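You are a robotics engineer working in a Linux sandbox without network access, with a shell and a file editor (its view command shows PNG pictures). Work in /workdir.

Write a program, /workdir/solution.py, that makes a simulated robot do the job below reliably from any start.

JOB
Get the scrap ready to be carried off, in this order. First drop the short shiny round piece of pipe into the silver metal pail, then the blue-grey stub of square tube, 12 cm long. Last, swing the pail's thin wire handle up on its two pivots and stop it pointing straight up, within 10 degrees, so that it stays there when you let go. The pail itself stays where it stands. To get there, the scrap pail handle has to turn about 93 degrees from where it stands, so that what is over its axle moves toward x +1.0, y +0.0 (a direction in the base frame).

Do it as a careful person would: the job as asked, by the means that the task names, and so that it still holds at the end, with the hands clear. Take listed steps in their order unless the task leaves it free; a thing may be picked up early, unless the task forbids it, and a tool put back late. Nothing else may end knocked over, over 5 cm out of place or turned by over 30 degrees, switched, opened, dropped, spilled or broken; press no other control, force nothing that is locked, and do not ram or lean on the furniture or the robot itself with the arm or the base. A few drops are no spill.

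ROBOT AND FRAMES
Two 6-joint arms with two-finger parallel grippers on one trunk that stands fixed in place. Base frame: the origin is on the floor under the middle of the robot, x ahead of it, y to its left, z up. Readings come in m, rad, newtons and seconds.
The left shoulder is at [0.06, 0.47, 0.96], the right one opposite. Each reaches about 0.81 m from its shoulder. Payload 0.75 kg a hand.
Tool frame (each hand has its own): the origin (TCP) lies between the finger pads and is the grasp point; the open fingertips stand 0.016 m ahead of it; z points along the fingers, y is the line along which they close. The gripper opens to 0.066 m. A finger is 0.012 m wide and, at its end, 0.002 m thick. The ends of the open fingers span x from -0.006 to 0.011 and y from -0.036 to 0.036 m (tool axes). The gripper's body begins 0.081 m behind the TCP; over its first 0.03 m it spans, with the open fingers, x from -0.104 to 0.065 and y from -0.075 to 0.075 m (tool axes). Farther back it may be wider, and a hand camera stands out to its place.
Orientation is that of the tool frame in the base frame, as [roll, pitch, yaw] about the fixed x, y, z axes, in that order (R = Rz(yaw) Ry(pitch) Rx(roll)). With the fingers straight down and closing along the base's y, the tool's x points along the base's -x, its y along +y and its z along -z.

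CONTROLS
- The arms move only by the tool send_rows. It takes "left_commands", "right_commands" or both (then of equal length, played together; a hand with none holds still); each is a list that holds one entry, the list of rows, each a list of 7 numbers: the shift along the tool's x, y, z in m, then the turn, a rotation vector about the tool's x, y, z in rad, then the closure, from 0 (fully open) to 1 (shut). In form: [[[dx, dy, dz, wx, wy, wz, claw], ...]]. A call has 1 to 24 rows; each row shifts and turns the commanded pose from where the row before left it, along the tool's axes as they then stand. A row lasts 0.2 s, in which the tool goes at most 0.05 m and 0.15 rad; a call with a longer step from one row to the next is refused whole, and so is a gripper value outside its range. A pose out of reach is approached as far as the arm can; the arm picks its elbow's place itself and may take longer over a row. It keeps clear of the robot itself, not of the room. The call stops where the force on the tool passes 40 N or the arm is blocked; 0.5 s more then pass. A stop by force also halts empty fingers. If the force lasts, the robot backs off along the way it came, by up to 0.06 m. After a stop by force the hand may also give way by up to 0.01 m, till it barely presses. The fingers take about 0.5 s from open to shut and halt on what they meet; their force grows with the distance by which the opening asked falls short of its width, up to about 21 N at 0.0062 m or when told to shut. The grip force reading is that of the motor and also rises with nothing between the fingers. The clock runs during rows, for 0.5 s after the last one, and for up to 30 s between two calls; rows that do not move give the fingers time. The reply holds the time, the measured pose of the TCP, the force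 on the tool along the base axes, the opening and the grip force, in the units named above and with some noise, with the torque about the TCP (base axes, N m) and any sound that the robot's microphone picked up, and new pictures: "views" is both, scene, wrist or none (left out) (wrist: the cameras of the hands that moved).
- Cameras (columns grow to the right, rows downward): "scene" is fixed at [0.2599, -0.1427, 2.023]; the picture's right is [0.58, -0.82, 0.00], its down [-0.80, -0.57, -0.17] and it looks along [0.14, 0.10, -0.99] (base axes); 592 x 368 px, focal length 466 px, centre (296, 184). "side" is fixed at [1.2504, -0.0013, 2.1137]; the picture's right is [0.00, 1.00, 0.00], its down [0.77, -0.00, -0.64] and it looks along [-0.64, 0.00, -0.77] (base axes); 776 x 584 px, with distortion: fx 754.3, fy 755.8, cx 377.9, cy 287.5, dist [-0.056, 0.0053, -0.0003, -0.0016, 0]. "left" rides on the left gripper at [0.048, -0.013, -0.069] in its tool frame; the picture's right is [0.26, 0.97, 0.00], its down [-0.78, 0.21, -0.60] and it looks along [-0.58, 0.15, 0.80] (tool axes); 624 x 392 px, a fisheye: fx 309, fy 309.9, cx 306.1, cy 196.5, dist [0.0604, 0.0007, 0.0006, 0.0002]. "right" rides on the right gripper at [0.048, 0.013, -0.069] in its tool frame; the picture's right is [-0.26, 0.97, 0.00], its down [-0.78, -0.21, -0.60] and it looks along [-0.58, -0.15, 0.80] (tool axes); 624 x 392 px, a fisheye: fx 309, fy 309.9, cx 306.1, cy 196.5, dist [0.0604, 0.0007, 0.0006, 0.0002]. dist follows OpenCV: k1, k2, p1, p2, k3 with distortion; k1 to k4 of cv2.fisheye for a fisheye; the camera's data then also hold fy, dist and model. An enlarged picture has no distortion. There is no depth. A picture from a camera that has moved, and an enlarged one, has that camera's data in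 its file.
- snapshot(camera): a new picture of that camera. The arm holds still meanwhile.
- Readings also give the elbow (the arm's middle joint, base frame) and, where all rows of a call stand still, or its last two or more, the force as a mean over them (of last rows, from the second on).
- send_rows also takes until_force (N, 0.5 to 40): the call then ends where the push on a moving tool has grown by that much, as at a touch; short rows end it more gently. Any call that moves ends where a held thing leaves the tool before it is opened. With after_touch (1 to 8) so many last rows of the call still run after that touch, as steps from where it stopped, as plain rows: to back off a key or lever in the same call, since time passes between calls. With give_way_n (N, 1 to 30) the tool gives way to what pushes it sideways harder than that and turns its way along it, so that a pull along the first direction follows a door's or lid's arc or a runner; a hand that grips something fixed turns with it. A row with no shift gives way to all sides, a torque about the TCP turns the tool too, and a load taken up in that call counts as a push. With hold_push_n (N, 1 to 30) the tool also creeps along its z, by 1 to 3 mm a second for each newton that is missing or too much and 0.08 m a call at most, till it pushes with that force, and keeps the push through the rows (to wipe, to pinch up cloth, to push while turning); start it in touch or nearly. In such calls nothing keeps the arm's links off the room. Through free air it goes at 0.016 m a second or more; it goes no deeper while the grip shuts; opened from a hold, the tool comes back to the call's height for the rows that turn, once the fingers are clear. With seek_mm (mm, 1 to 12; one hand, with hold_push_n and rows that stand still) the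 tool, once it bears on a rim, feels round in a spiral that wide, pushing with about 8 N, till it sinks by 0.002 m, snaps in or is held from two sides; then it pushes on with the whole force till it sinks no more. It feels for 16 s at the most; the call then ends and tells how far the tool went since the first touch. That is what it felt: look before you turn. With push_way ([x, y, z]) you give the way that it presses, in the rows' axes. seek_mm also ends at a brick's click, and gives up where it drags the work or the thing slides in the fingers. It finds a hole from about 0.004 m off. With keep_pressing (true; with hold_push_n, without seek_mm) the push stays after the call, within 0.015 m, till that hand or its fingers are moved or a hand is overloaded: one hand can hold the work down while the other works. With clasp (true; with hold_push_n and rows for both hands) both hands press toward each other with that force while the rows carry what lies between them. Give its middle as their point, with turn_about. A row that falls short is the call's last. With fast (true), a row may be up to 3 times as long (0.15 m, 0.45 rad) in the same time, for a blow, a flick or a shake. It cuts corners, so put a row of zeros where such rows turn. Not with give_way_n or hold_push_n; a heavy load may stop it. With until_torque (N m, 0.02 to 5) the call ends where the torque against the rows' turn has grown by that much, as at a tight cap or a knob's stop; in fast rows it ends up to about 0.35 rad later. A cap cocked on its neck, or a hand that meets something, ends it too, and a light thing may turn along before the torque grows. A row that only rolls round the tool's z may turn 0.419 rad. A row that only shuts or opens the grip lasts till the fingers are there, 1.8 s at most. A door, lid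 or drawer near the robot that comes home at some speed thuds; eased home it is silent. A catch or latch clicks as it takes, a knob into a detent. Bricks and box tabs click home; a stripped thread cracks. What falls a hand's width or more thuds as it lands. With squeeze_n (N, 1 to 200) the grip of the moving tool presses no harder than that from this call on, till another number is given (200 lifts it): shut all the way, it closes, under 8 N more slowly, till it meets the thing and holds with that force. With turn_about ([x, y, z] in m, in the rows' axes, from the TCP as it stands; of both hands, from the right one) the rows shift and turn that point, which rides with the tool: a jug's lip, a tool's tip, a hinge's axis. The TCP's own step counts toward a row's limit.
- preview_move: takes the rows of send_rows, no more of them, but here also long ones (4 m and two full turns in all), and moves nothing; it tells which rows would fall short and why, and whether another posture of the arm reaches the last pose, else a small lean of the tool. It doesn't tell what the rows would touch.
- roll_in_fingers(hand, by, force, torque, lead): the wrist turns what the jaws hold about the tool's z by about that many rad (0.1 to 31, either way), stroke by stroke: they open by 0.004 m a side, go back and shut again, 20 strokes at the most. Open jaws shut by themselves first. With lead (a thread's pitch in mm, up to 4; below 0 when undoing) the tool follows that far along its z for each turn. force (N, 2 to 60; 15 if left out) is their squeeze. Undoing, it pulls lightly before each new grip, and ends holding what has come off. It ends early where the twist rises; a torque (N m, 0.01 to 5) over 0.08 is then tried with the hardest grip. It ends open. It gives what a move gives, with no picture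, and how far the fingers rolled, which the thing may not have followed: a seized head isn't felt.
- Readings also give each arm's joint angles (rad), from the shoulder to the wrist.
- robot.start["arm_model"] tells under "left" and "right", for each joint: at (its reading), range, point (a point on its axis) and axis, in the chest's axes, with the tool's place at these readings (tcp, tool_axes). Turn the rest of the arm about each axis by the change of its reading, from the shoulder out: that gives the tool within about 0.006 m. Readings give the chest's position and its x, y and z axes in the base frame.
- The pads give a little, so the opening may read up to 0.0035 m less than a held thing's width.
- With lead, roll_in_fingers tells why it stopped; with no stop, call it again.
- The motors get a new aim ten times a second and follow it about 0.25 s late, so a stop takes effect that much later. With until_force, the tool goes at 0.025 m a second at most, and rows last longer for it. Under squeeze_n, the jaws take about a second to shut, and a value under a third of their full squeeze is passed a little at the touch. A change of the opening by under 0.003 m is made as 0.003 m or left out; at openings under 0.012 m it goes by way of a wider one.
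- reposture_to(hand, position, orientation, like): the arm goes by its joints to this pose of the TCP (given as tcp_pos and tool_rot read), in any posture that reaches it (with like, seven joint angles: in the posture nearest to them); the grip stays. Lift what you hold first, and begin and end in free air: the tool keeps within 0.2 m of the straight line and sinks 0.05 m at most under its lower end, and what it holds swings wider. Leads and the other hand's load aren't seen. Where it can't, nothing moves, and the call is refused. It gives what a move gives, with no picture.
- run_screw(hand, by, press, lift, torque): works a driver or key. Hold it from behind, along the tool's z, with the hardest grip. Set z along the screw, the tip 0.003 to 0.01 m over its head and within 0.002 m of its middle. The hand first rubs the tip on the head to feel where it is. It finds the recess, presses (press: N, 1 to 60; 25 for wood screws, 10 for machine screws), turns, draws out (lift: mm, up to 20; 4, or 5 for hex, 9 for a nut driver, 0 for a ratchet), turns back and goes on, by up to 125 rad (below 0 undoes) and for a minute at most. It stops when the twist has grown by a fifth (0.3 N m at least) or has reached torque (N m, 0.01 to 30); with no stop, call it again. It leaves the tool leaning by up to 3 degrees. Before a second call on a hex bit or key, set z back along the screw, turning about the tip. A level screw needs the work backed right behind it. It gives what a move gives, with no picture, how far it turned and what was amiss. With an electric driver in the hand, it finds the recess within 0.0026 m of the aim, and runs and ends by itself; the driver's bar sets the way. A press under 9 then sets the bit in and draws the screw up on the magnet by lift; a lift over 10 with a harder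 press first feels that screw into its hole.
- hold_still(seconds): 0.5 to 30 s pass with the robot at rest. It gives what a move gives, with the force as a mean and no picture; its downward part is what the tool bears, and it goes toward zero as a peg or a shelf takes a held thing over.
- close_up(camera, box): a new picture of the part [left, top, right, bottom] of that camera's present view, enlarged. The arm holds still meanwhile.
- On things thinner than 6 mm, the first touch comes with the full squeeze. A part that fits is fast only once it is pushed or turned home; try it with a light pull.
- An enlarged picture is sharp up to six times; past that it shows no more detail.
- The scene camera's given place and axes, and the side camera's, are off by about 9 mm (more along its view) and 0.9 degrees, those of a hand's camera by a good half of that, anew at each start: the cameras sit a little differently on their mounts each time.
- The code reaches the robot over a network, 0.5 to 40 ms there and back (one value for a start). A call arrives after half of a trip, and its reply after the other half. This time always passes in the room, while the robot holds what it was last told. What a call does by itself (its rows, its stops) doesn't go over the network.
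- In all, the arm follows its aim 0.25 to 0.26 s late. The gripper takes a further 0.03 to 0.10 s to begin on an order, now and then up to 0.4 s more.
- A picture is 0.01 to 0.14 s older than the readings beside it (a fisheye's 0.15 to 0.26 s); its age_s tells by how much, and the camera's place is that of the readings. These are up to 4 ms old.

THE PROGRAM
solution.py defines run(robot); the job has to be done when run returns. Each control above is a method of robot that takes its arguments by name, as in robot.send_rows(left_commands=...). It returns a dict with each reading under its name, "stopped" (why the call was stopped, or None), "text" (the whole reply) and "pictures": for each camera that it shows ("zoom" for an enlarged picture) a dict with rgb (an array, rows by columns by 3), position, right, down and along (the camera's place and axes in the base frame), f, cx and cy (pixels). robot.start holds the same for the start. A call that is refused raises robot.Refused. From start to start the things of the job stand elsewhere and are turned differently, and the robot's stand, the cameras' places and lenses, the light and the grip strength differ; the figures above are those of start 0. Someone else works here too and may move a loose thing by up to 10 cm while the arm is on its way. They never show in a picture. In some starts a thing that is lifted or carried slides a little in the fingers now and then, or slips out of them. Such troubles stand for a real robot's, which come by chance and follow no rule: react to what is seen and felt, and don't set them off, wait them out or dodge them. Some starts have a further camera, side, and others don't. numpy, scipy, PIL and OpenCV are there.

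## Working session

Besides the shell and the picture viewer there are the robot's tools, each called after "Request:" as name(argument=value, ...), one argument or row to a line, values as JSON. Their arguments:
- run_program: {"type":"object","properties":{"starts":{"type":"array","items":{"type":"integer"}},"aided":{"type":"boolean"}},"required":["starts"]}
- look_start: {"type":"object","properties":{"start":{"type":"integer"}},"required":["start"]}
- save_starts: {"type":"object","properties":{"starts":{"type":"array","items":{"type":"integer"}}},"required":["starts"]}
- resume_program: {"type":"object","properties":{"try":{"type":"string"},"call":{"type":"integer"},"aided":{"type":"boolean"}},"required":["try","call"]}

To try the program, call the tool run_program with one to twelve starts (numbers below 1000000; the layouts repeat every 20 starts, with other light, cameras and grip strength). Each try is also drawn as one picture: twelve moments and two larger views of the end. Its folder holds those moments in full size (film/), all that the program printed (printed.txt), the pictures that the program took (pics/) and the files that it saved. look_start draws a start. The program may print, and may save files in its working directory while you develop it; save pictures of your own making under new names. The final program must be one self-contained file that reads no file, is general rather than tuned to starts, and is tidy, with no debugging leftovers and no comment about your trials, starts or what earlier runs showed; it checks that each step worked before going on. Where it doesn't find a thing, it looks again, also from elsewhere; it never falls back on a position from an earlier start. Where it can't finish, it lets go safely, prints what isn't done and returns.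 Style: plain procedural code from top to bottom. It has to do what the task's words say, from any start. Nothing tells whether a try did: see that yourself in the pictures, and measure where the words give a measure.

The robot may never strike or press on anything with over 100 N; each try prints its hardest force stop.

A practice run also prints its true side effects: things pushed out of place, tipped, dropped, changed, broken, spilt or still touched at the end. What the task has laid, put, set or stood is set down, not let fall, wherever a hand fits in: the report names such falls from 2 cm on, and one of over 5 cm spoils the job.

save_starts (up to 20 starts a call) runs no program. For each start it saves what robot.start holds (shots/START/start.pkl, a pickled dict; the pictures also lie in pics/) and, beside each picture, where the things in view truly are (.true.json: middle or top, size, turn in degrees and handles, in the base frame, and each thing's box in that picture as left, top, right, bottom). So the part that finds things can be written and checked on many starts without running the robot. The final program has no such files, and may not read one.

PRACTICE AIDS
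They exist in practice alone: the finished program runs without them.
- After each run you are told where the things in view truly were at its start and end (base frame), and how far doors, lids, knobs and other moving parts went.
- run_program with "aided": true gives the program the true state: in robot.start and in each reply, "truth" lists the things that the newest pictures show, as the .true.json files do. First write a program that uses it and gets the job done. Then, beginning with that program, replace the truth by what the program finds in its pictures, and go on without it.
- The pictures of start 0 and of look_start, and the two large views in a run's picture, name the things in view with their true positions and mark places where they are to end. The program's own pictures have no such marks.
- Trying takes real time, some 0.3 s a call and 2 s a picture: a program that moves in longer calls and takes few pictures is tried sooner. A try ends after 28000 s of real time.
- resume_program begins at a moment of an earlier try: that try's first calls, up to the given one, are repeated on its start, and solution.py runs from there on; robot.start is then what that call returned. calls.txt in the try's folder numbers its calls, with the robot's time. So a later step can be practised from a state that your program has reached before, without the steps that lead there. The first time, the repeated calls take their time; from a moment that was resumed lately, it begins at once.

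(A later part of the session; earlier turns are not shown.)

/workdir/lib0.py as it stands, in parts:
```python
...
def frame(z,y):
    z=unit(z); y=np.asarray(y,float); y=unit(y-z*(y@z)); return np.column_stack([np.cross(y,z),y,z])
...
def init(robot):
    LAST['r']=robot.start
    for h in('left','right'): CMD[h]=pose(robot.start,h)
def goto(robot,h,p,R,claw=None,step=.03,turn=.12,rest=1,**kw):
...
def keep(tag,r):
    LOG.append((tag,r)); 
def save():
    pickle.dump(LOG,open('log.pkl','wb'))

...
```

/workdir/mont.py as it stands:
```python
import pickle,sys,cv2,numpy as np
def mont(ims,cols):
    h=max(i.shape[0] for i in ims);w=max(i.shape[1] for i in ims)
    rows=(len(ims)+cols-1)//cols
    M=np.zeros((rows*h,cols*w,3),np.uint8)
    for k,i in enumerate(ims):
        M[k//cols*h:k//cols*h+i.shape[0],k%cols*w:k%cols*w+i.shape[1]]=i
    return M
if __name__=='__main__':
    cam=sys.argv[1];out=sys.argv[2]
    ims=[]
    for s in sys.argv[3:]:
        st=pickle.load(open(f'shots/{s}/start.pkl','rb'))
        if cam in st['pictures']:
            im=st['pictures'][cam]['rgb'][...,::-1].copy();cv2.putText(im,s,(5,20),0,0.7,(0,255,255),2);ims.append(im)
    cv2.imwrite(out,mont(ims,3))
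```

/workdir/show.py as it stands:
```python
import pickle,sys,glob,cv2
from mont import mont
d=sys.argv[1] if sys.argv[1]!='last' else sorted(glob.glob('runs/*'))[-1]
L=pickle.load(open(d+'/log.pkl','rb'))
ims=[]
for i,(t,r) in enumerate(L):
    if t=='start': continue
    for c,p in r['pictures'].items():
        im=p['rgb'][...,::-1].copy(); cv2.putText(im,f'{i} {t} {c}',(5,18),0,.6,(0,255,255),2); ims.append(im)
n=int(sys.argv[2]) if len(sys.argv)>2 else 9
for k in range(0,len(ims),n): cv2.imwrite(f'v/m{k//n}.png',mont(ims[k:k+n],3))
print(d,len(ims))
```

Request:
run_program(
  starts=[0],
)

```text
start 0: the program ran to its end; ended at 98 s after 129 calls; force stops 0; side effects: none; picture: runs/006_start0/film.png
truly, at the start (base frame, m): pipe offcut middle [0.464, 0.14, 0.821], turned -161.0 degrees; scrap pail middle [0.57, -0.05, 0.93], turned -90.0 degrees; marked tube stub middle [0.43, -0.29, 0.812], turned -90.0 degrees; scrap pail handle middle [0.477, -0.05, 1.035], turned to 93.0 degrees (shut 93.0, open -93.0); lid middle [0.5, 0.57, 0.919], turned -90.0 degrees; paint brush middle [0.37, 0.55, 0.808], turned -88.0 degrees; primer tin middle [0.5, 0.57, 0.858], turned -90.0 degrees; rag middle [0.492, 0.356, 0.804], its own corners [[0.367, 0.447, 0.802], [0.403, 0.231, 0.804], [0.618, 0.269, 0.803], [0.584, 0.479, 0.803]], 100% lying open
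truly, at the end (base frame, m): pipe offcut middle [0.464, 0.14, 0.821], turned -161.0 degrees; scrap pail middle [0.57, -0.05, 0.93], turned -90.0 degrees; marked tube stub middle [0.43, -0.29, 0.812], turned -90.0 degrees; scrap pail handle middle [0.477, -0.05, 1.035], turned to 93.0 degrees (shut 93.0, open -93.0); lid middle [0.5, 0.57, 0.919], turned -90.0 degrees; paint brush middle [0.37, 0.55, 0.808], turned -88.0 degrees; primer tin middle [0.5, 0.57, 0.858], turned -90.0 degrees; rag middle [0.492, 0.356, 0.804], its own corners [[0.367, 0.447, 0.802], [0.403, 0.231, 0.804], [0.618, 0.269, 0.803], [0.584, 0.479, 0.803]], 100% lying open
truly, parts that move: scrap pail handle turns from 93 (shut) to -93 (open) degrees: 93 at the start, 93 to 93 on the way, 93 at the end
 1.71, -1.651, 1.421, 0.487]
right t 88.5 cmd [ 0.33 -0.06  1.1 ] err mm [ 1.5144  2.0195 -2.7945] deg [-0.97 -0.39 -0.09] F [-0.1, -2.5, 2.3] w 0.066 0.0 q [1.398, 0.312, 0.0, 1.71, -1.651, 1.422, 0.482]
right t 89.2 cmd [ 0.33 -0.06  1.1 ] err mm [ 1.5144  2.12   -2.8939] deg [-1.03 -0.39 -0.08] F [-0.3, -8.0, -0.5] w 0.066 0.1 q [1.398, 0.312, 0.0, 1.71, -1.651, 1.421, 0.469]
right t 90.0 cmd [ 0.33 -0.06  1.1 ] err mm [ 1.5144  2.1204 -2.7932] deg [-1.15 -0.39 -0.13] F [-2.0, -7.8, -0.2] w 0.066 0.1 q [1.398, 0.312, 0.0, 1.71, -1.651, 1.421, 0.457]
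right t 90.7 cmd [ 0.33 -0.06  1.1 ] err mm [ 1.5144  2.2208 -2.7926] deg [-0.57 -0.39 -0.13] F [-1.3, -8.6, -0.2] w 0.066 0.0 q [1.398, 0.312, 0.0, 1.709, -1.651, 1.421, 0.457]
right t 91.4 cmd [ 0.33 -0.06  1.1 ] err mm [ 1.5144  2.2212 -2.6919] deg [-0.69 -0.39 -0.13] F [-2.4, -9.3, -0.1] w 0.066 0.0 q [1.398, 0.314, 0.0, 1.709, -1.651, 1.421, 0.445]
right t 92.1 cmd [ 0.33 -0.06  1.1 ] err mm [ 1.5144  2.3216 -2.6913] deg [-0.74 -0.39 -0.07] F [-0.5, -3.6, 0.3] w 0.066 0.1 q [1.398, 0.314, 0.0, 1.709, -1.651, 1.421, 0.435]
right t 92.8 cmd [ 0.33 -0.06  1.1 ] err mm [ 1.6144  2.3221 -2.6906] deg [-0.74 -0.39 -0.06] F [-0.9, -2.8, 1.2] w 0.066 0.1 q [1.398, 0.314, 0.0, 1.709, -1.651, 1.421, 0.424]
right t 93.5 cmd [ 0.33 -0.06  1.1 ] err mm [ 1.6144  2.3225 -2.69  ] deg [-0.57 -0.39 -0.23] F [-0.8, -2.1, 1.5] w 0.066 0.0 q [1.398, 0.314, 0.0, 1.709, -1.651, 1.421, 0.417]
right t 94.2 cmd [ 0.33 -0.06  1.1 ] err mm [ 1.6144  2.223  -2.8894] deg [-0.69 -0.28 -0.23] F [0.6, -3.1, 0.8] w 0.066 0.0 q [1.398, 0.314, 0.0, 1.709, -1.651, 1.421, 0.405]
right t 95.0 cmd [ 0.33 -0.06  1.1 ] err mm [ 1.6144  2.3234 -2.8887] deg [-1.03 -0.28 -0.17] F [-1.6, -7.6, -0.5] w 0.066 0.0 q [1.398, 0.314, 0.0, 1.709, -1.649, 1.421, 0.389]
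right t 95.7 cmd [ 0.33 -0.06  1.1 ] err mm [ 1.6144  2.3239 -2.8881] deg [-1.09 -0.28 -0.17] F [-0.6, -3.9, -0.1] w 0.066 0.1 q [1.398, 0.314, 0.0, 1.709, -1.649, 1.421, 0.379]
right t 96.4 cmd [ 0.33 -0.06  1.1 ] err mm [ 1.7144  2.223  -3.0894] deg [-1.32 -0.33 -0.17] F [0.0, 0.0, 1.2] w 0.066 0.1 q [1.398, 0.314, 0.0, 1.709, -1.649, 1.421, 0.393]
right t 97.1 cmd [ 0.33 -0.06  1.1 ] err mm [ 1.7144  2.4221 -2.5906] deg [-0.97 -0.51 -0.06] F [0.6, 8.2, 2.7] w 0.066 0.0 q [1.398, 0.314, 0.0, 1.71, -1.655, 1.421, 0.422]
right t 97.8 cmd [ 0.33 -0.06  1.1 ] err mm [ 1.6144  2.4212 -2.7919] deg [-1.09 -0.51 -0.07] F [0.5, 1.6, 2.0] w 0.066 0.1 q [1.398, 0.314, 0.0, 1.71, -1.653, 1.421, 0.44]
```

```bash
cd /workdir; python3 - <<'E'
import pickle,glob,numpy as np
np.set_printoptions(precision=0,suppress=True,linewidth=200)
L=pickle.load(open(sorted(glob.glob('runs/*'))[-1]+'/log.pkl','rb'))
for j,d,q,qr in L[-1][1]['data']: print(j,d,(qr-q)*1000)
E
```

```text
0 0.01 [-4.  1.  0.  9. -7. -2. -5.]
0 0.02 [-4.  1.  0.  9. -7.  2. -5.]
0 0.03 [-5.  5.  0.  7. -7.  2. -5.]
0 0.04 [-5.  5.  0.  7. -7.  3. -5.]
0 0.05 [-4.  6.  0.  7. -7.  7. -5.]
0 0.06 [-5.  6.  0.  7. -7.  7. -3.]
0 0.05 [ 1.  6.  0.  6. -9.  5. -3.]
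0 0.04 [ 2.  6.  0.  6. -9.  3. -3.]
0 0.03 [ 2.  8.  0.  4. -9.  3. -3.]
0 0.02 [ -0.   8.   0.   4. -11.   3.  -1.]
0 0.01 [ 1.  8.  0.  4. -7.  2. -7.]
0 0 [ 2.  8.  0.  2. -7.  2. -7.]
0 -0.01 [ 2.  8.  0.  2. -7.  2. -7.]
0 -0.02 [ 1.  8.  0.  2. -7.  2. -7.]
0 -0.03 [ 3. 10.  0. -0. -7.  2. -7.]
0 -0.04 [ 2. 10.  0. -0. -7.  2. -7.]
0 -0.05 [ 3. 10.  0. -0. -7.  2. -7.]
0 -0.06 [ 3. 10.  0. -0. -5.  2. -8.]
0 -0.04 [-5. 10.  0. -0. -7.  2. -7.]
0 -0.02 [-2. 10.  0.  2. -5.  3. -7.]
0 0 [-5.  8.  0.  2. -7.  3. -7.]
1 0.01 [-3.  3.  0.  2. -7.  3.  0.]
1 0.02 [-3.  4.  0.  2. -7.  3. -3.]
1 0.03 [-3.  8.  0. -0. -7.  5. -3.]
1 0.04 [-3.  1.  0. -0. -7.  3. -3.]
1 0.05 [-3.  4.  0. -0. -4.  3. -3.]
1 0.06 [-3.  1.  0. -0. -7.  3.  0.]
1 0.05 [-3. 14.  0. -0. -9.  5. -3.]
1 0.04 [-1. 24.  0. -0. -9.  5. -3.]
1 0.03 [-1. 34.  0. -0. -4.  5. -7.]
1 0.02 [-1. 39.  0. -0. -4.  3. -1.]
1 0.01 [-1. 42.  0. -0. -4.  3. -5.]
1 0 [-1. 43.  0. -1. -4.  2. -8.]
1 -0.01 [-1. 44.  0. -1. -5.  3. -7.]
1 -0.02 [ -1.  46.   0.  -1.  -5.   3. -10.]
1 -0.03 [-1. 43.  0. -1. -4.  3. -7.]
1 -0.04 [-1. 39.  0. -1. -4.  3. -8.]
1 -0.05 [-1. 41.  0. -1. -4.  2. -7.]
1 -0.06 [-1. 40.  0. -1. -4.  2. -8.]
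1 -0.04 [-1. 20.  0. -1. -4.  2. -8.]
1 -0.02 [-1.  4.  0. -1. -4.  2. -8.]
1 0 [-1.  1.  0. -3. -5.  3. -8.]
3 0.01 [ -1.   5.   0. -11.  -5.   3.  -3.]
3 0.02 [ -1.   5.   0. -11.  -5.   3.  -7.]
3 0.03 [ -1.   5.   0. -10.  -5.   3.  -7.]
3 0.04 [ -1.   5.   0. -12.  -5.   3.  -5.]
3 0.05 [ -3.   5.   0. -11.  -5.   3.  -5.]
3 0.06 [ -3.   5.   0. -12.  -5.   3.  -5.]
3 0.05 [-3.  6.  0. -2. -5.  3. -8.]
3 0.04 [ -3.   6.   0.   8.  -5.   3. -10.]
3 0.03 [-1.  6.  0.  7. -5.  3. -8.]
3 0.02 [ -1.   6.   0.   5.  -5.   3. -10.]
3 0.01 [-1.  6.  0.  4. -5.  3. -8.]
3 0 [-1.  6.  0.  4. -5.  3. -8.]
3 -0.01 [-1.  6.  0.  3. -4.  3. -8.]
3 -0.02 [-1.  8.  0.  5. -4.  3. -8.]
3 -0.03 [-1.  8.  0.  2. -4.  3. -8.]
3 -0.04 [ -1.   8.   0.   4.  -4.   3. -10.]
3 -0.05 [ -1.   8.   0.   5.  -4.   3. -10.]
3 -0.06 [ -1.   8.   0.  -1.  -4.   3. -12.]
3 -0.04 [ -1.   8.   0. -17.  -4.   3.  -8.]
3 -0.02 [ -1.   8.   0. -18.  -4.   5. -10.]
3 0 [ -1.   8.   0. -17.  -5.   5. -12.]
4 0.01 [ -1.   8.   0. -12.  -7.   5. -12.]
4 0.02 [ -1.   8.   0.  -8. -13.   3.  -7.]
4 0.03 [ -1.  10.   0.  -8. -14.   3.  -7.]
4 0.04 [ -1.  10.   0.  -7. -14.   3.  -7.]
4 0.05 [ -1.  10.   0.  -7. -13.   2.  -7.]
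4 0.06 [ -1.  10.   0.  -7.  -8.   3. -12.]
4 0.05 [ -1.  10.   0.  -7.   2.   3. -12.]
4 0.04 [-1. 10.  0. -7. -0.  3. -8.]
4 0.03 [-1. 10.  0. -7. -2.  3. -7.]
4 0.02 [ -1.  10.   0.  -7.   1.   0. -10.]
4 0.01 [-1. 10.  0. -7. -1.  0. -8.]
4 0 [-1. 10.  0. -5. -4.  0. -7.]
4 -0.01 [-1. 10.  0. -5. -6.  0. -5.]
4 -0.02 [ -1.  10.   0.  -5.   2.   0. -10.]
4 -0.03 [ -1.  10.   0.  -5.   2.   0. -10.]
4 -0.04 [-1. 10.  0. -5. -2.  0. -7.]
4 -0.05 [-1. 10.  0. -5. -4.  0. -7.]
4 -0.06 [-1. 10.  0. -5. -6.  0. -7.]
4 -0.04 [ -1.  12.   0.  -5. -14.   0.  -8.]
4 -0.02 [ -1.  12.   0.  -5. -13.   0. -10.]
4 0 [ -1.  12.   0.  -5.  -9.   0. -10.]
5 0.01 [ -1.  12.   0.  -5.  -7.  -5. -10.]
5 0.02 [ -1.  12.   0.  -5.  -5. -10. -10.]
5 0.03 [-1. 12.  0. -5. -9. -6. -7.]
5 0.04 [-1. 12.  0. -5. -9. -5. -8.]
5 0.05 [ -1.  12.   0.  -5.  -5.  -5. -10.]
5 0.06 [-1. 12.  0. -5. -5. -6. -8.]
5 0.05 [-1. 12.  0. -5. -5.  4. -8.]
5 0.04 [ -1.  12.   0.  -7.  -5.   2. -10.]
5 0.03 [ -1.  12.   0.  -7.  -5.   7. -10.]
5 0.02 [ -1.  12.   0.  -7.  -5.   1. -10.]
5 0.01 [ -1.  12.   0.  -7.  -7.   7. -10.]
5 0 [ -1.  12.   0.  -7.  -7.   3. -10.]
5 -0.01 [ -1.  12.   0.  -7.  -9.   8. -10.]
5 -0.02 [ -1.  12.   0.  -7.  -9.   2. -10.]
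5 -0.03 [ -1.  12.   0.  -7.  -7.   6. -14.]
5 -0.04 [-3. 13.  0. -7. -7.  3. -8.]
5 -0.05 [ -3.  13.   0.  -7. -11.   6.  -8.]
5 -0.06 [ -3.  13.   0.  -5.  -9.   8. -10.]
5 -0.04 [ -3.  13.   0.  -5.  -9.  -7. -10.]
5 -0.02 [-3. 13.  0. -5. -7. -6. -8.]
5 0 [-3. 13.  0. -5. -7. -7. -8.]
6 0.01 [ -3.  13.   0.  -5.  -7.   2. -13.]
6 0.02 [ -3.  13.   0.  -5.  -7.   2. -13.]
6 0.03 [ -3.  13.   0.  -5.  -7.   2. -12.]
6 0.04 [ -3.  13.   0.  -7.  -7.   2. -14.]
6 0.05 [ -3.  13.   0.  -7.  -7.   2. -13.]
6 0.06 [ -3.  13.   0.  -7.  -7.   2. -13.]
6 0.05 [ -3.  13.   0.  -7.  -7.   2. -13.]
6 0.04 [-3. 13.  0. -7. -7.  3. -8.]
6 0.03 [ -3.  13.   0.  -7.  -7.   2. -11.]
6 0.02 [ -3.  13.   0.  -7.  -7.   2. -13.]
6 0.01 [-3. 13.  0. -8. -7.  2. -3.]
6 0 [-3. 15.  0. -8. -7.  2. -5.]
6 -0.01 [-3. 15.  0. -8. -7.  2. -5.]
6 -0.02 [-3. 15.  0. -8. -7.  2. -6.]
6 -0.03 [-3. 15.  0. -8. -7.  2. -3.]
6 -0.04 [-3. 15.  0. -8. -7.  2. -5.]
6 -0.05 [ -3.  15.   0.  -8.  -5.   2. -11.]
6 -0.06 [ -3.  15.   0.  -8.  -5.   2. -11.]
6 -0.04 [ -3.  15.   0.  -8.  -5.   2. -17.]
6 -0.02 [ -3.  15.   0.  -7. -11.   2.  -8.]
6 0 [ -3.  15.   0.  -7.  -9.   2. -10.]
```

```bash
cd /workdir; cat > e4.py <<'E'
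def tr(r):
    T={t['name']:t for t in r.get('truth',[])} if isinstance(r.get('truth'),list) else {t['name']:t for t in r['truth']['things']}
    return T
def rep(r):
    T=tr(r); p=T.get('scrap pail',{}); k=T.get('scrap pail handle',{})
    print('     pail',p.get('centre'),p.get('yaw'),p.get('tilt'),p.get('foot_top_z'),'handle',k.get('now'),k.get('handles'))
def run(robot):
    init(robot); keep('start',robot.start)
    T=tr(robot.start); c=np.array(T['scrap pail handle']['pivot'])
    h='right' if c[1]<=0 else 'left'; s=1 if h=='right' else -1
    U=frame([1,0,-.0],[0,0,-s])
    goto(robot,h,[.30,-.25*s,1.17],frame([1,0,-1],[0,1,0]))
    goto(robot,h,c+[-.24,-.1*s,.1],frame([1,0,0],[0,1,-s]))
    goto(robot,h,c+[-.22,0,.03],U,claw=.5)
    d=DEPTH
    def at(a): return c+[-.146*np.sin(a)+d-.016,0,.146*np.cos(a)]
    r=goto(robot,h,at(np.radians(91))-[.02,0,0],U,views='wrist'); keep('pre',r); rep(r)
    r=goto(robot,h,at(np.radians(91)),U,step=.005,views='wrist'); keep('in',r); rep(r)
    r=goto(robot,h,at(np.radians(91)),U,claw=1,rest=6,squeeze_n=6,views='wrist'); keep('shut',r); rep(r)
    for a in (87,83,79,75,65,55,45,35,25,15,7,0):
        r=goto(robot,h,at(np.radians(a)),U,step=.006,rest=0,views='wrist'); keep(str(a),r); rep(r)
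    r=goto(robot,h,at(0),U,claw=.5,rest=3,views='wrist'); keep('open',r); rep(r)
    r=goto(robot,h,at(0)-[.06,0,0],U,step=.01,views='both'); keep('back',r); rep(r)
    r=robot.hold_still(seconds=10)
    save()
E
(cat lib0.py; echo DEPTH=.012; cat e4.py) > solution.py
```

```text
(no output)
```

Request:
run_program(
  starts=[0],
  aided=true,
)

```text
start 0: the program ran to its end; ended at 44 s after 21 calls; force stops 0; side effects: scrap pail/bail is still touched; scrap pail/bail does not stay where it was left; picture: runs/007_start0/film.png
truly, at the start (base frame, m): pipe offcut middle [0.464, 0.14, 0.821], turned -161.0 degrees; scrap pail middle [0.57, -0.05, 0.93], turned -90.0 degrees; marked tube stub middle [0.43, -0.29, 0.812], turned -90.0 degrees; scrap pail handle middle [0.477, -0.05, 1.035], turned to 93.0 degrees (shut 93.0, open -93.0); lid middle [0.5, 0.57, 0.919], turned -90.0 degrees; paint brush middle [0.37, 0.55, 0.808], turned -88.0 degrees; primer tin middle [0.5, 0.57, 0.858], turned -90.0 degrees; rag middle [0.492, 0.356, 0.804], its own corners [[0.367, 0.447, 0.802], [0.403, 0.231, 0.804], [0.618, 0.269, 0.803], [0.584, 0.479, 0.803]], 100% lying open
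truly, at the end (base frame, m): pipe offcut middle [0.464, 0.14, 0.821], turned -161.0 degrees; scrap pail middle [0.582, -0.047, 0.93], turned -90.0 degrees; marked tube stub middle [0.43, -0.29, 0.812], turned -90.0 degrees; scrap pail handle middle [0.517, -0.046, 1.106], turned to 44.7 degrees (shut 93.0, open -93.0); lid middle [0.5, 0.57, 0.919], turned -90.0 degrees; paint brush middle [0.37, 0.55, 0.808], turned -88.0 degrees; primer tin middle [0.5, 0.57, 0.858], turned -90.0 degrees; rag middle [0.492, 0.356, 0.804], its own corners [[0.367, 0.447, 0.802], [0.403, 0.231, 0.804], [0.618, 0.269, 0.803], [0.584, 0.479, 0.803]], 100% lying open
truly, parts that move: scrap pail handle turns from 93 (shut) to -93 (open) degrees: 93 at the start, 7 to 93 on the way, 44.7 at the end
-91.0 0 [0.8, 1.06] handle 79.0 [[0.436, -0.044, 1.068]]
right t 21.6 cmd [ 0.4464 -0.05    1.1237] err mm [ -3.5038   8.5    -21.9422] deg [-2.41  0.81  0.37] F [-5.3, -2.0, -7.6] w 0.005 8.0 q [1.166, 0.443, 0.0, 1.471, -1.703, 1.182, 0.325]
     pail [0.582, -0.045, 0.93] -92.0 0 [0.8, 1.06] handle 67.8 [[0.446, -0.041, 1.095]]
right t 23.1 cmd [ 0.4628 -0.05    1.1432] err mm [ -4.4624   9.3    -19.3376] deg [-2.29  0.4   0.5 ] F [-6.4, -1.3, -7.2] w 0.0055 6.4 q [1.136, 0.443, 0.0, 1.398, -1.688, 1.143, 0.253]
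     pail [0.584, -0.045, 0.93] -92.0 0 [0.8, 1.06] handle 57.7 [[0.46, -0.04, 1.118]]
right t 24.6 cmd [ 0.4823 -0.05    1.1596] err mm [ -3.1578   5.8    -10.2962] deg [-1.2   0.41  0.27] F [-8.8, -13.4, -6.2] w 0.0055 6.6 q [1.094, 0.445, 0.0, 1.307, -1.658, 1.096, 0.18]
     pail [0.583, -0.046, 0.93] -91.0 0 [0.8, 1.06] handle 44.4 [[0.481, -0.044, 1.144]]
right t 26.1 cmd [ 0.5043 -0.05    1.1723] err mm [-3.1977  2.9    -4.8209] deg [-0.69  0.13  0.1 ] F [-12.3, -17.8, -5.5] w 0.0055 7.3 q [1.052, 0.469, 0.0, 1.211, -1.632, 1.054, 0.113]
     pail [0.582, -0.047, 0.93] -90.0 0 [0.8, 1.06] handle 32.5 [[0.504, -0.046, 1.163]]
right t 27.6 cmd [ 0.5282 -0.05    1.181 ] err mm [-3.5124  2.8    -2.4252] deg [-0.63 -0.1  -0.01] F [-13.4, -18.6, -5.4] w 0.0055 7.4 q [1.011, 0.515, 0.0, 1.101, -1.6, 1.012, 0.042]
     pail [0.582, -0.047, 0.93] -90.0 0 [0.8, 1.06] handle 22.2 [[0.527, -0.046, 1.175]]
right t 28.9 cmd [ 0.5482 -0.05    1.1849] err mm [-3.6071  2.7    -0.2117] deg [-0.52 -0.22 -0.01] F [-15.9, -19.1, -4.4] w 0.0055 6.7 q [0.977, 0.56, 0.0, 1.007, -1.571, 0.977, -0.012]
     pail [0.582, -0.047, 0.93] -90.0 0 [0.8, 1.06] handle 14.1 [[0.546, -0.047, 1.182]]
right t 30.1 cmd [ 0.566 -0.05   1.186] err mm [-3.2  2.6  1.3] deg [-0.4  -0.27 -0.01] F [-16.2, -19.8, -5.0] w 0.0055 6.4 q [0.949, 0.609, 0.0, 0.915, -1.543, 0.949, -0.063]
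     pail [0.582, -0.047, 0.93] -90.0 0 [0.8, 1.06] handle 7.0 [[0.564, -0.047, 1.185]]
right t 31.6 cmd [ 0.566 -0.05   1.186] err mm [-1.7  2.5 -1.1] deg [-0.69  0.01 -0.01] F [-8.3, -9.2, -1.6] w 0.0325 0.1 q [0.946, 0.613, 0.0, 0.915, -1.539, 0.948, -0.066]
     pail [0.582, -0.047, 0.93] -90.0 0 [0.8, 1.06] handle 7.0 [[0.564, -0.047, 1.185]]
right t 33.5 cmd [ 0.506 -0.05   1.186] err mm [  6.3   9.1 -25.7] deg [-2.52  1.33 -0.04] F [15.6, 23.9, 2.1] w 0.0328 0.9 q [1.038, 0.515, 0.0, 1.147, -1.597, 1.04, 0.045]
     pail [0.582, -0.047, 0.93] -90.0 0 [0.8, 1.06] handle 45.6 [[0.478, -0.046, 1.142]]
```

```bash
cd /workdir; python3 show.py last 18; cat $(ls -d runs/* | tail -1)/printed.txt
```

```text
runs/007_start0 18
right t 2.4 cmd [ 0.3  -0.25  1.17] err mm [-1.  -0.4  2.6] deg [ 0.06 -0.26 -0.26] F [1.5, -1.2, 7.0] w 0.066 0.0 q [1.155, -0.377, 0.0, 1.773, -0.719, 1.41, 1.152]
right t 5.1 cmd [ 0.33 -0.15  1.14] err mm [-1.7  0.5  2.6] deg [ 0.09 -0.48  0.03] F [-1.4, 3.3, 5.6] w 0.066 0.2 q [1.36, -0.021, 0.0, 2.005, -1.663, 1.382, 1.208]
right t 7.2 cmd [ 0.35 -0.05  1.07] err mm [-0.4 -1.3 -3.2] deg [-0.69 -0.16 -0.07] F [-3.2, -11.5, 0.4] w 0.033 0.0 q [1.36, 0.387, 0.0, 1.705, -1.679, 1.391, 0.518]
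right t 8.3 cmd [ 0.4    -0.05    1.0375] err mm [-1.3222 -1.8    -2.8519] deg [-1.03 -0.1  -0.13] F [-7.2, -13.8, 2.5] w 0.033 0.0 q [1.25, 0.476, 0.0, 1.676, -1.752, 1.307, 0.588]
     pail [0.57, -0.05, 0.93] -90.0 0 [0.8, 1.06] handle 93.0 [[0.424, -0.05, 1.032]]
right t 10.0 cmd [ 0.42   -0.05    1.0375] err mm [-0.5222 -1.3    -3.0519] deg [-0.69  0.01 -0.07] F [-7.3, -16.6, 1.8] w 0.033 0.0 q [1.208, 0.497, 0.0, 1.641, -1.772, 1.269, 0.585]
     pail [0.57, -0.05, 0.93] -90.0 0 [0.8, 1.06] handle 93.0 [[0.424, -0.05, 1.032]]
right t 14.3 cmd [ 0.42   -0.05    1.0375] err mm [1.3778 0.6    3.5481] deg [-0.29 -1.31 -0.01] F [-1.4, -2.6, 5.0] w 0.004 6.8 q [1.204, 0.499, 0.0, 1.628, -1.791, 1.274, 0.588]
     pail [0.57, -0.05, 0.93] -90.0 0 [0.8, 1.06] handle 93.0 [[0.424, -0.05, 1.032]]
right t 15.3 cmd [ 0.4202 -0.05    1.0476] err mm [ 1.1999  0.6    -6.841 ] deg [-1.43 -0.79 -0.06] F [-4.4, -5.1, -1.3] w 0.0043 7.1 q [1.204, 0.497, 0.0, 1.625, -1.78, 1.271, 0.56]
     pail [0.57, -0.05, 0.93] -90.0 0 [0.8, 1.06] handle 93.0 [[0.424, -0.05, 1.032]]
right t 16.2 cmd [ 0.4211 -0.05    1.0578] err mm [  0.7117   1.6    -16.7929] deg [-2.01  0.19 -0.19] F [-4.9, -6.2, -4.9] w 0.0043 7.3 q [1.204, 0.496, 0.0, 1.614, -1.759, 1.26, 0.532]
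     pail [0.57, -0.05, 0.93] -90.0 0 [0.8, 1.06] handle 93.0 [[0.424, -0.049, 1.032]]
right t 17.1 cmd [ 0.4227 -0.05    1.0679] err mm [ -0.6824   3.1    -25.0581] deg [-2.64  0.81  0.03] F [-4.4, -2.9, -9.6] w 0.0045 7.9 q [1.204, 0.492, 0.0, 1.607, -1.749, 1.25, 0.508]
     pail [0.571, -0.049, 0.93] -91.0 0 [0.8, 1.06] handle 92.3 [[0.425, -0.047, 1.034]]
right t 18.0 cmd [ 0.425  -0.05    1.0778] err mm [ -2.3748   4.4    -24.2876] deg [-2.47  0.81  0.2 ] F [-5.0, -1.8, -9.1] w 0.0045 7.8 q [1.204, 0.476, 0.0, 1.592, -1.742, 1.241, 0.478]
     pail [0.571, -0.048, 0.93] -91.0 0 [0.8, 1.06] handle 87.9 [[0.425, -0.046, 1.045]]
right t 20.1 cmd [ 0.4337 -0.05    1.1017] err mm [ -1.9791   6.2    -26.2023] deg [-2.7   0.8   0.37] F [-2.1, 1.5, -9.8] w 0.0047 6.9 q [1.187, 0.457, 0.0, 1.543, -1.728, 1.211, 0.407]
     pail [0.579, -0.047, 0.93] -91.0 0 [0.8, 1.06] handle 79.0 [[0.436, -0.044, 1.068]]
right t 21.6 cmd [ 0.4464 -0.05    1.1237] err mm [ -3.5038   8.5    -21.9422] deg [-2.41  0.81  0.37] F [-5.3, -2.0, -7.6] w 0.005 8.0 q [1.166, 0.443, 0.0, 1.471, -1.703, 1.182, 0.325]
     pail [0.582, -0.045, 0.93] -92.0 0 [0.8, 1.06] handle 67.8 [[0.446, -0.041, 1.095]]
right t 23.1 cmd [ 0.4628 -0.05    1.1432] err mm [ -4.4624   9.3    -19.3376] deg [-2.29  0.4   0.5 ] F [-6.4, -1.3, -7.2] w 0.0055 6.4 q [1.136, 0.443, 0.0, 1.398, -1.688, 1.143, 0.253]
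     pail [0.584, -0.045, 0.93] -92.0 0 [0.8, 1.06] handle 57.7 [[0.46, -0.04, 1.118]]
right t 24.6 cmd [ 0.4823 -0.05    1.1596] err mm [ -3.1578   5.8    -10.2962] deg [-1.2   0.41  0.27] F [-8.8, -13.4, -6.2] w 0.0055 6.6 q [1.094, 0.445, 0.0, 1.307, -1.658, 1.096, 0.18]
     pail [0.583, -0.046, 0.93] -91.0 0 [0.8, 1.06] handle 44.4 [[0.481, -0.044, 1.144]]
right t 26.1 cmd [ 0.5043 -0.05    1.1723] err mm [-3.1977  2.9    -4.8209] deg [-0.69  0.13  0.1 ] F [-12.3, -17.8, -5.5] w 0.0055 7.3 q [1.052, 0.469, 0.0, 1.211, -1.632, 1.054, 0.113]
     pail [0.582, -0.047, 0.93] -90.0 0 [0.8, 1.06] handle 32.5 [[0.504, -0.046, 1.163]]
right t 27.6 cmd [ 0.5282 -0.05    1.181 ] err mm [-3.5124  2.8    -2.4252] deg [-0.63 -0.1  -0.01] F [-13.4, -18.6, -5.4] w 0.0055 7.4 q [1.011, 0.515, 0.0, 1.101, -1.6, 1.012, 0.042]
     pail [0.582, -0.047, 0.93] -90.0 0 [0.8, 1.06] handle 22.2 [[0.527, -0.046, 1.175]]
right t 28.9 cmd [ 0.5482 -0.05    1.1849] err mm [-3.6071  2.7    -0.2117] deg [-0.52 -0.22 -0.01] F [-15.9, -19.1, -4.4] w 0.0055 6.7 q [0.977, 0.56, 0.0, 1.007, -1.571, 0.977, -0.012]
     pail [0.582, -0.047, 0.93] -90.0 0 [0.8, 1.06] handle 14.1 [[0.546, -0.047, 1.182]]
right t 30.1 cmd [ 0.566 -0.05   1.186] err mm [-3.2  2.6  1.3] deg [-0.4  -0.27 -0.01] F [-16.2, -19.8, -5.0] w 0.0055 6.4 q [0.949, 0.609, 0.0, 0.915, -1.543, 0.949, -0.063]
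     pail [0.582, -0.047, 0.93] -90.0 0 [0.8, 1.06] handle 7.0 [[0.564, -0.047, 1.185]]
right t 31.6 cmd [ 0.566 -0.05   1.186] err mm [-1.7  2.5 -1.1] deg [-0.69  0.01 -0.01] F [-8.3, -9.2, -1.6] w 0.0325 0.1 q [0.946, 0.613, 0.0, 0.915, -1.539, 0.948, -0.066]
     pail [0.582, -0.047, 0.93] -90.0 0 [0.8, 1.06] handle 7.0 [[0.564, -0.047, 1.185]]
right t 33.5 cmd [ 0.506 -0.05   1.186] err mm [  6.3   9.1 -25.7] deg [-2.52  1.33 -0.04] F [15.6, 23.9, 2.1] w 0.0328 0.9 q [1.038, 0.515, 0.0, 1.147, -1.597, 1.04, 0.045]
     pail [0.582, -0.047, 0.93] -90.0 0 [0.8, 1.06] handle 45.6 [[0.478, -0.046, 1.142]]
```

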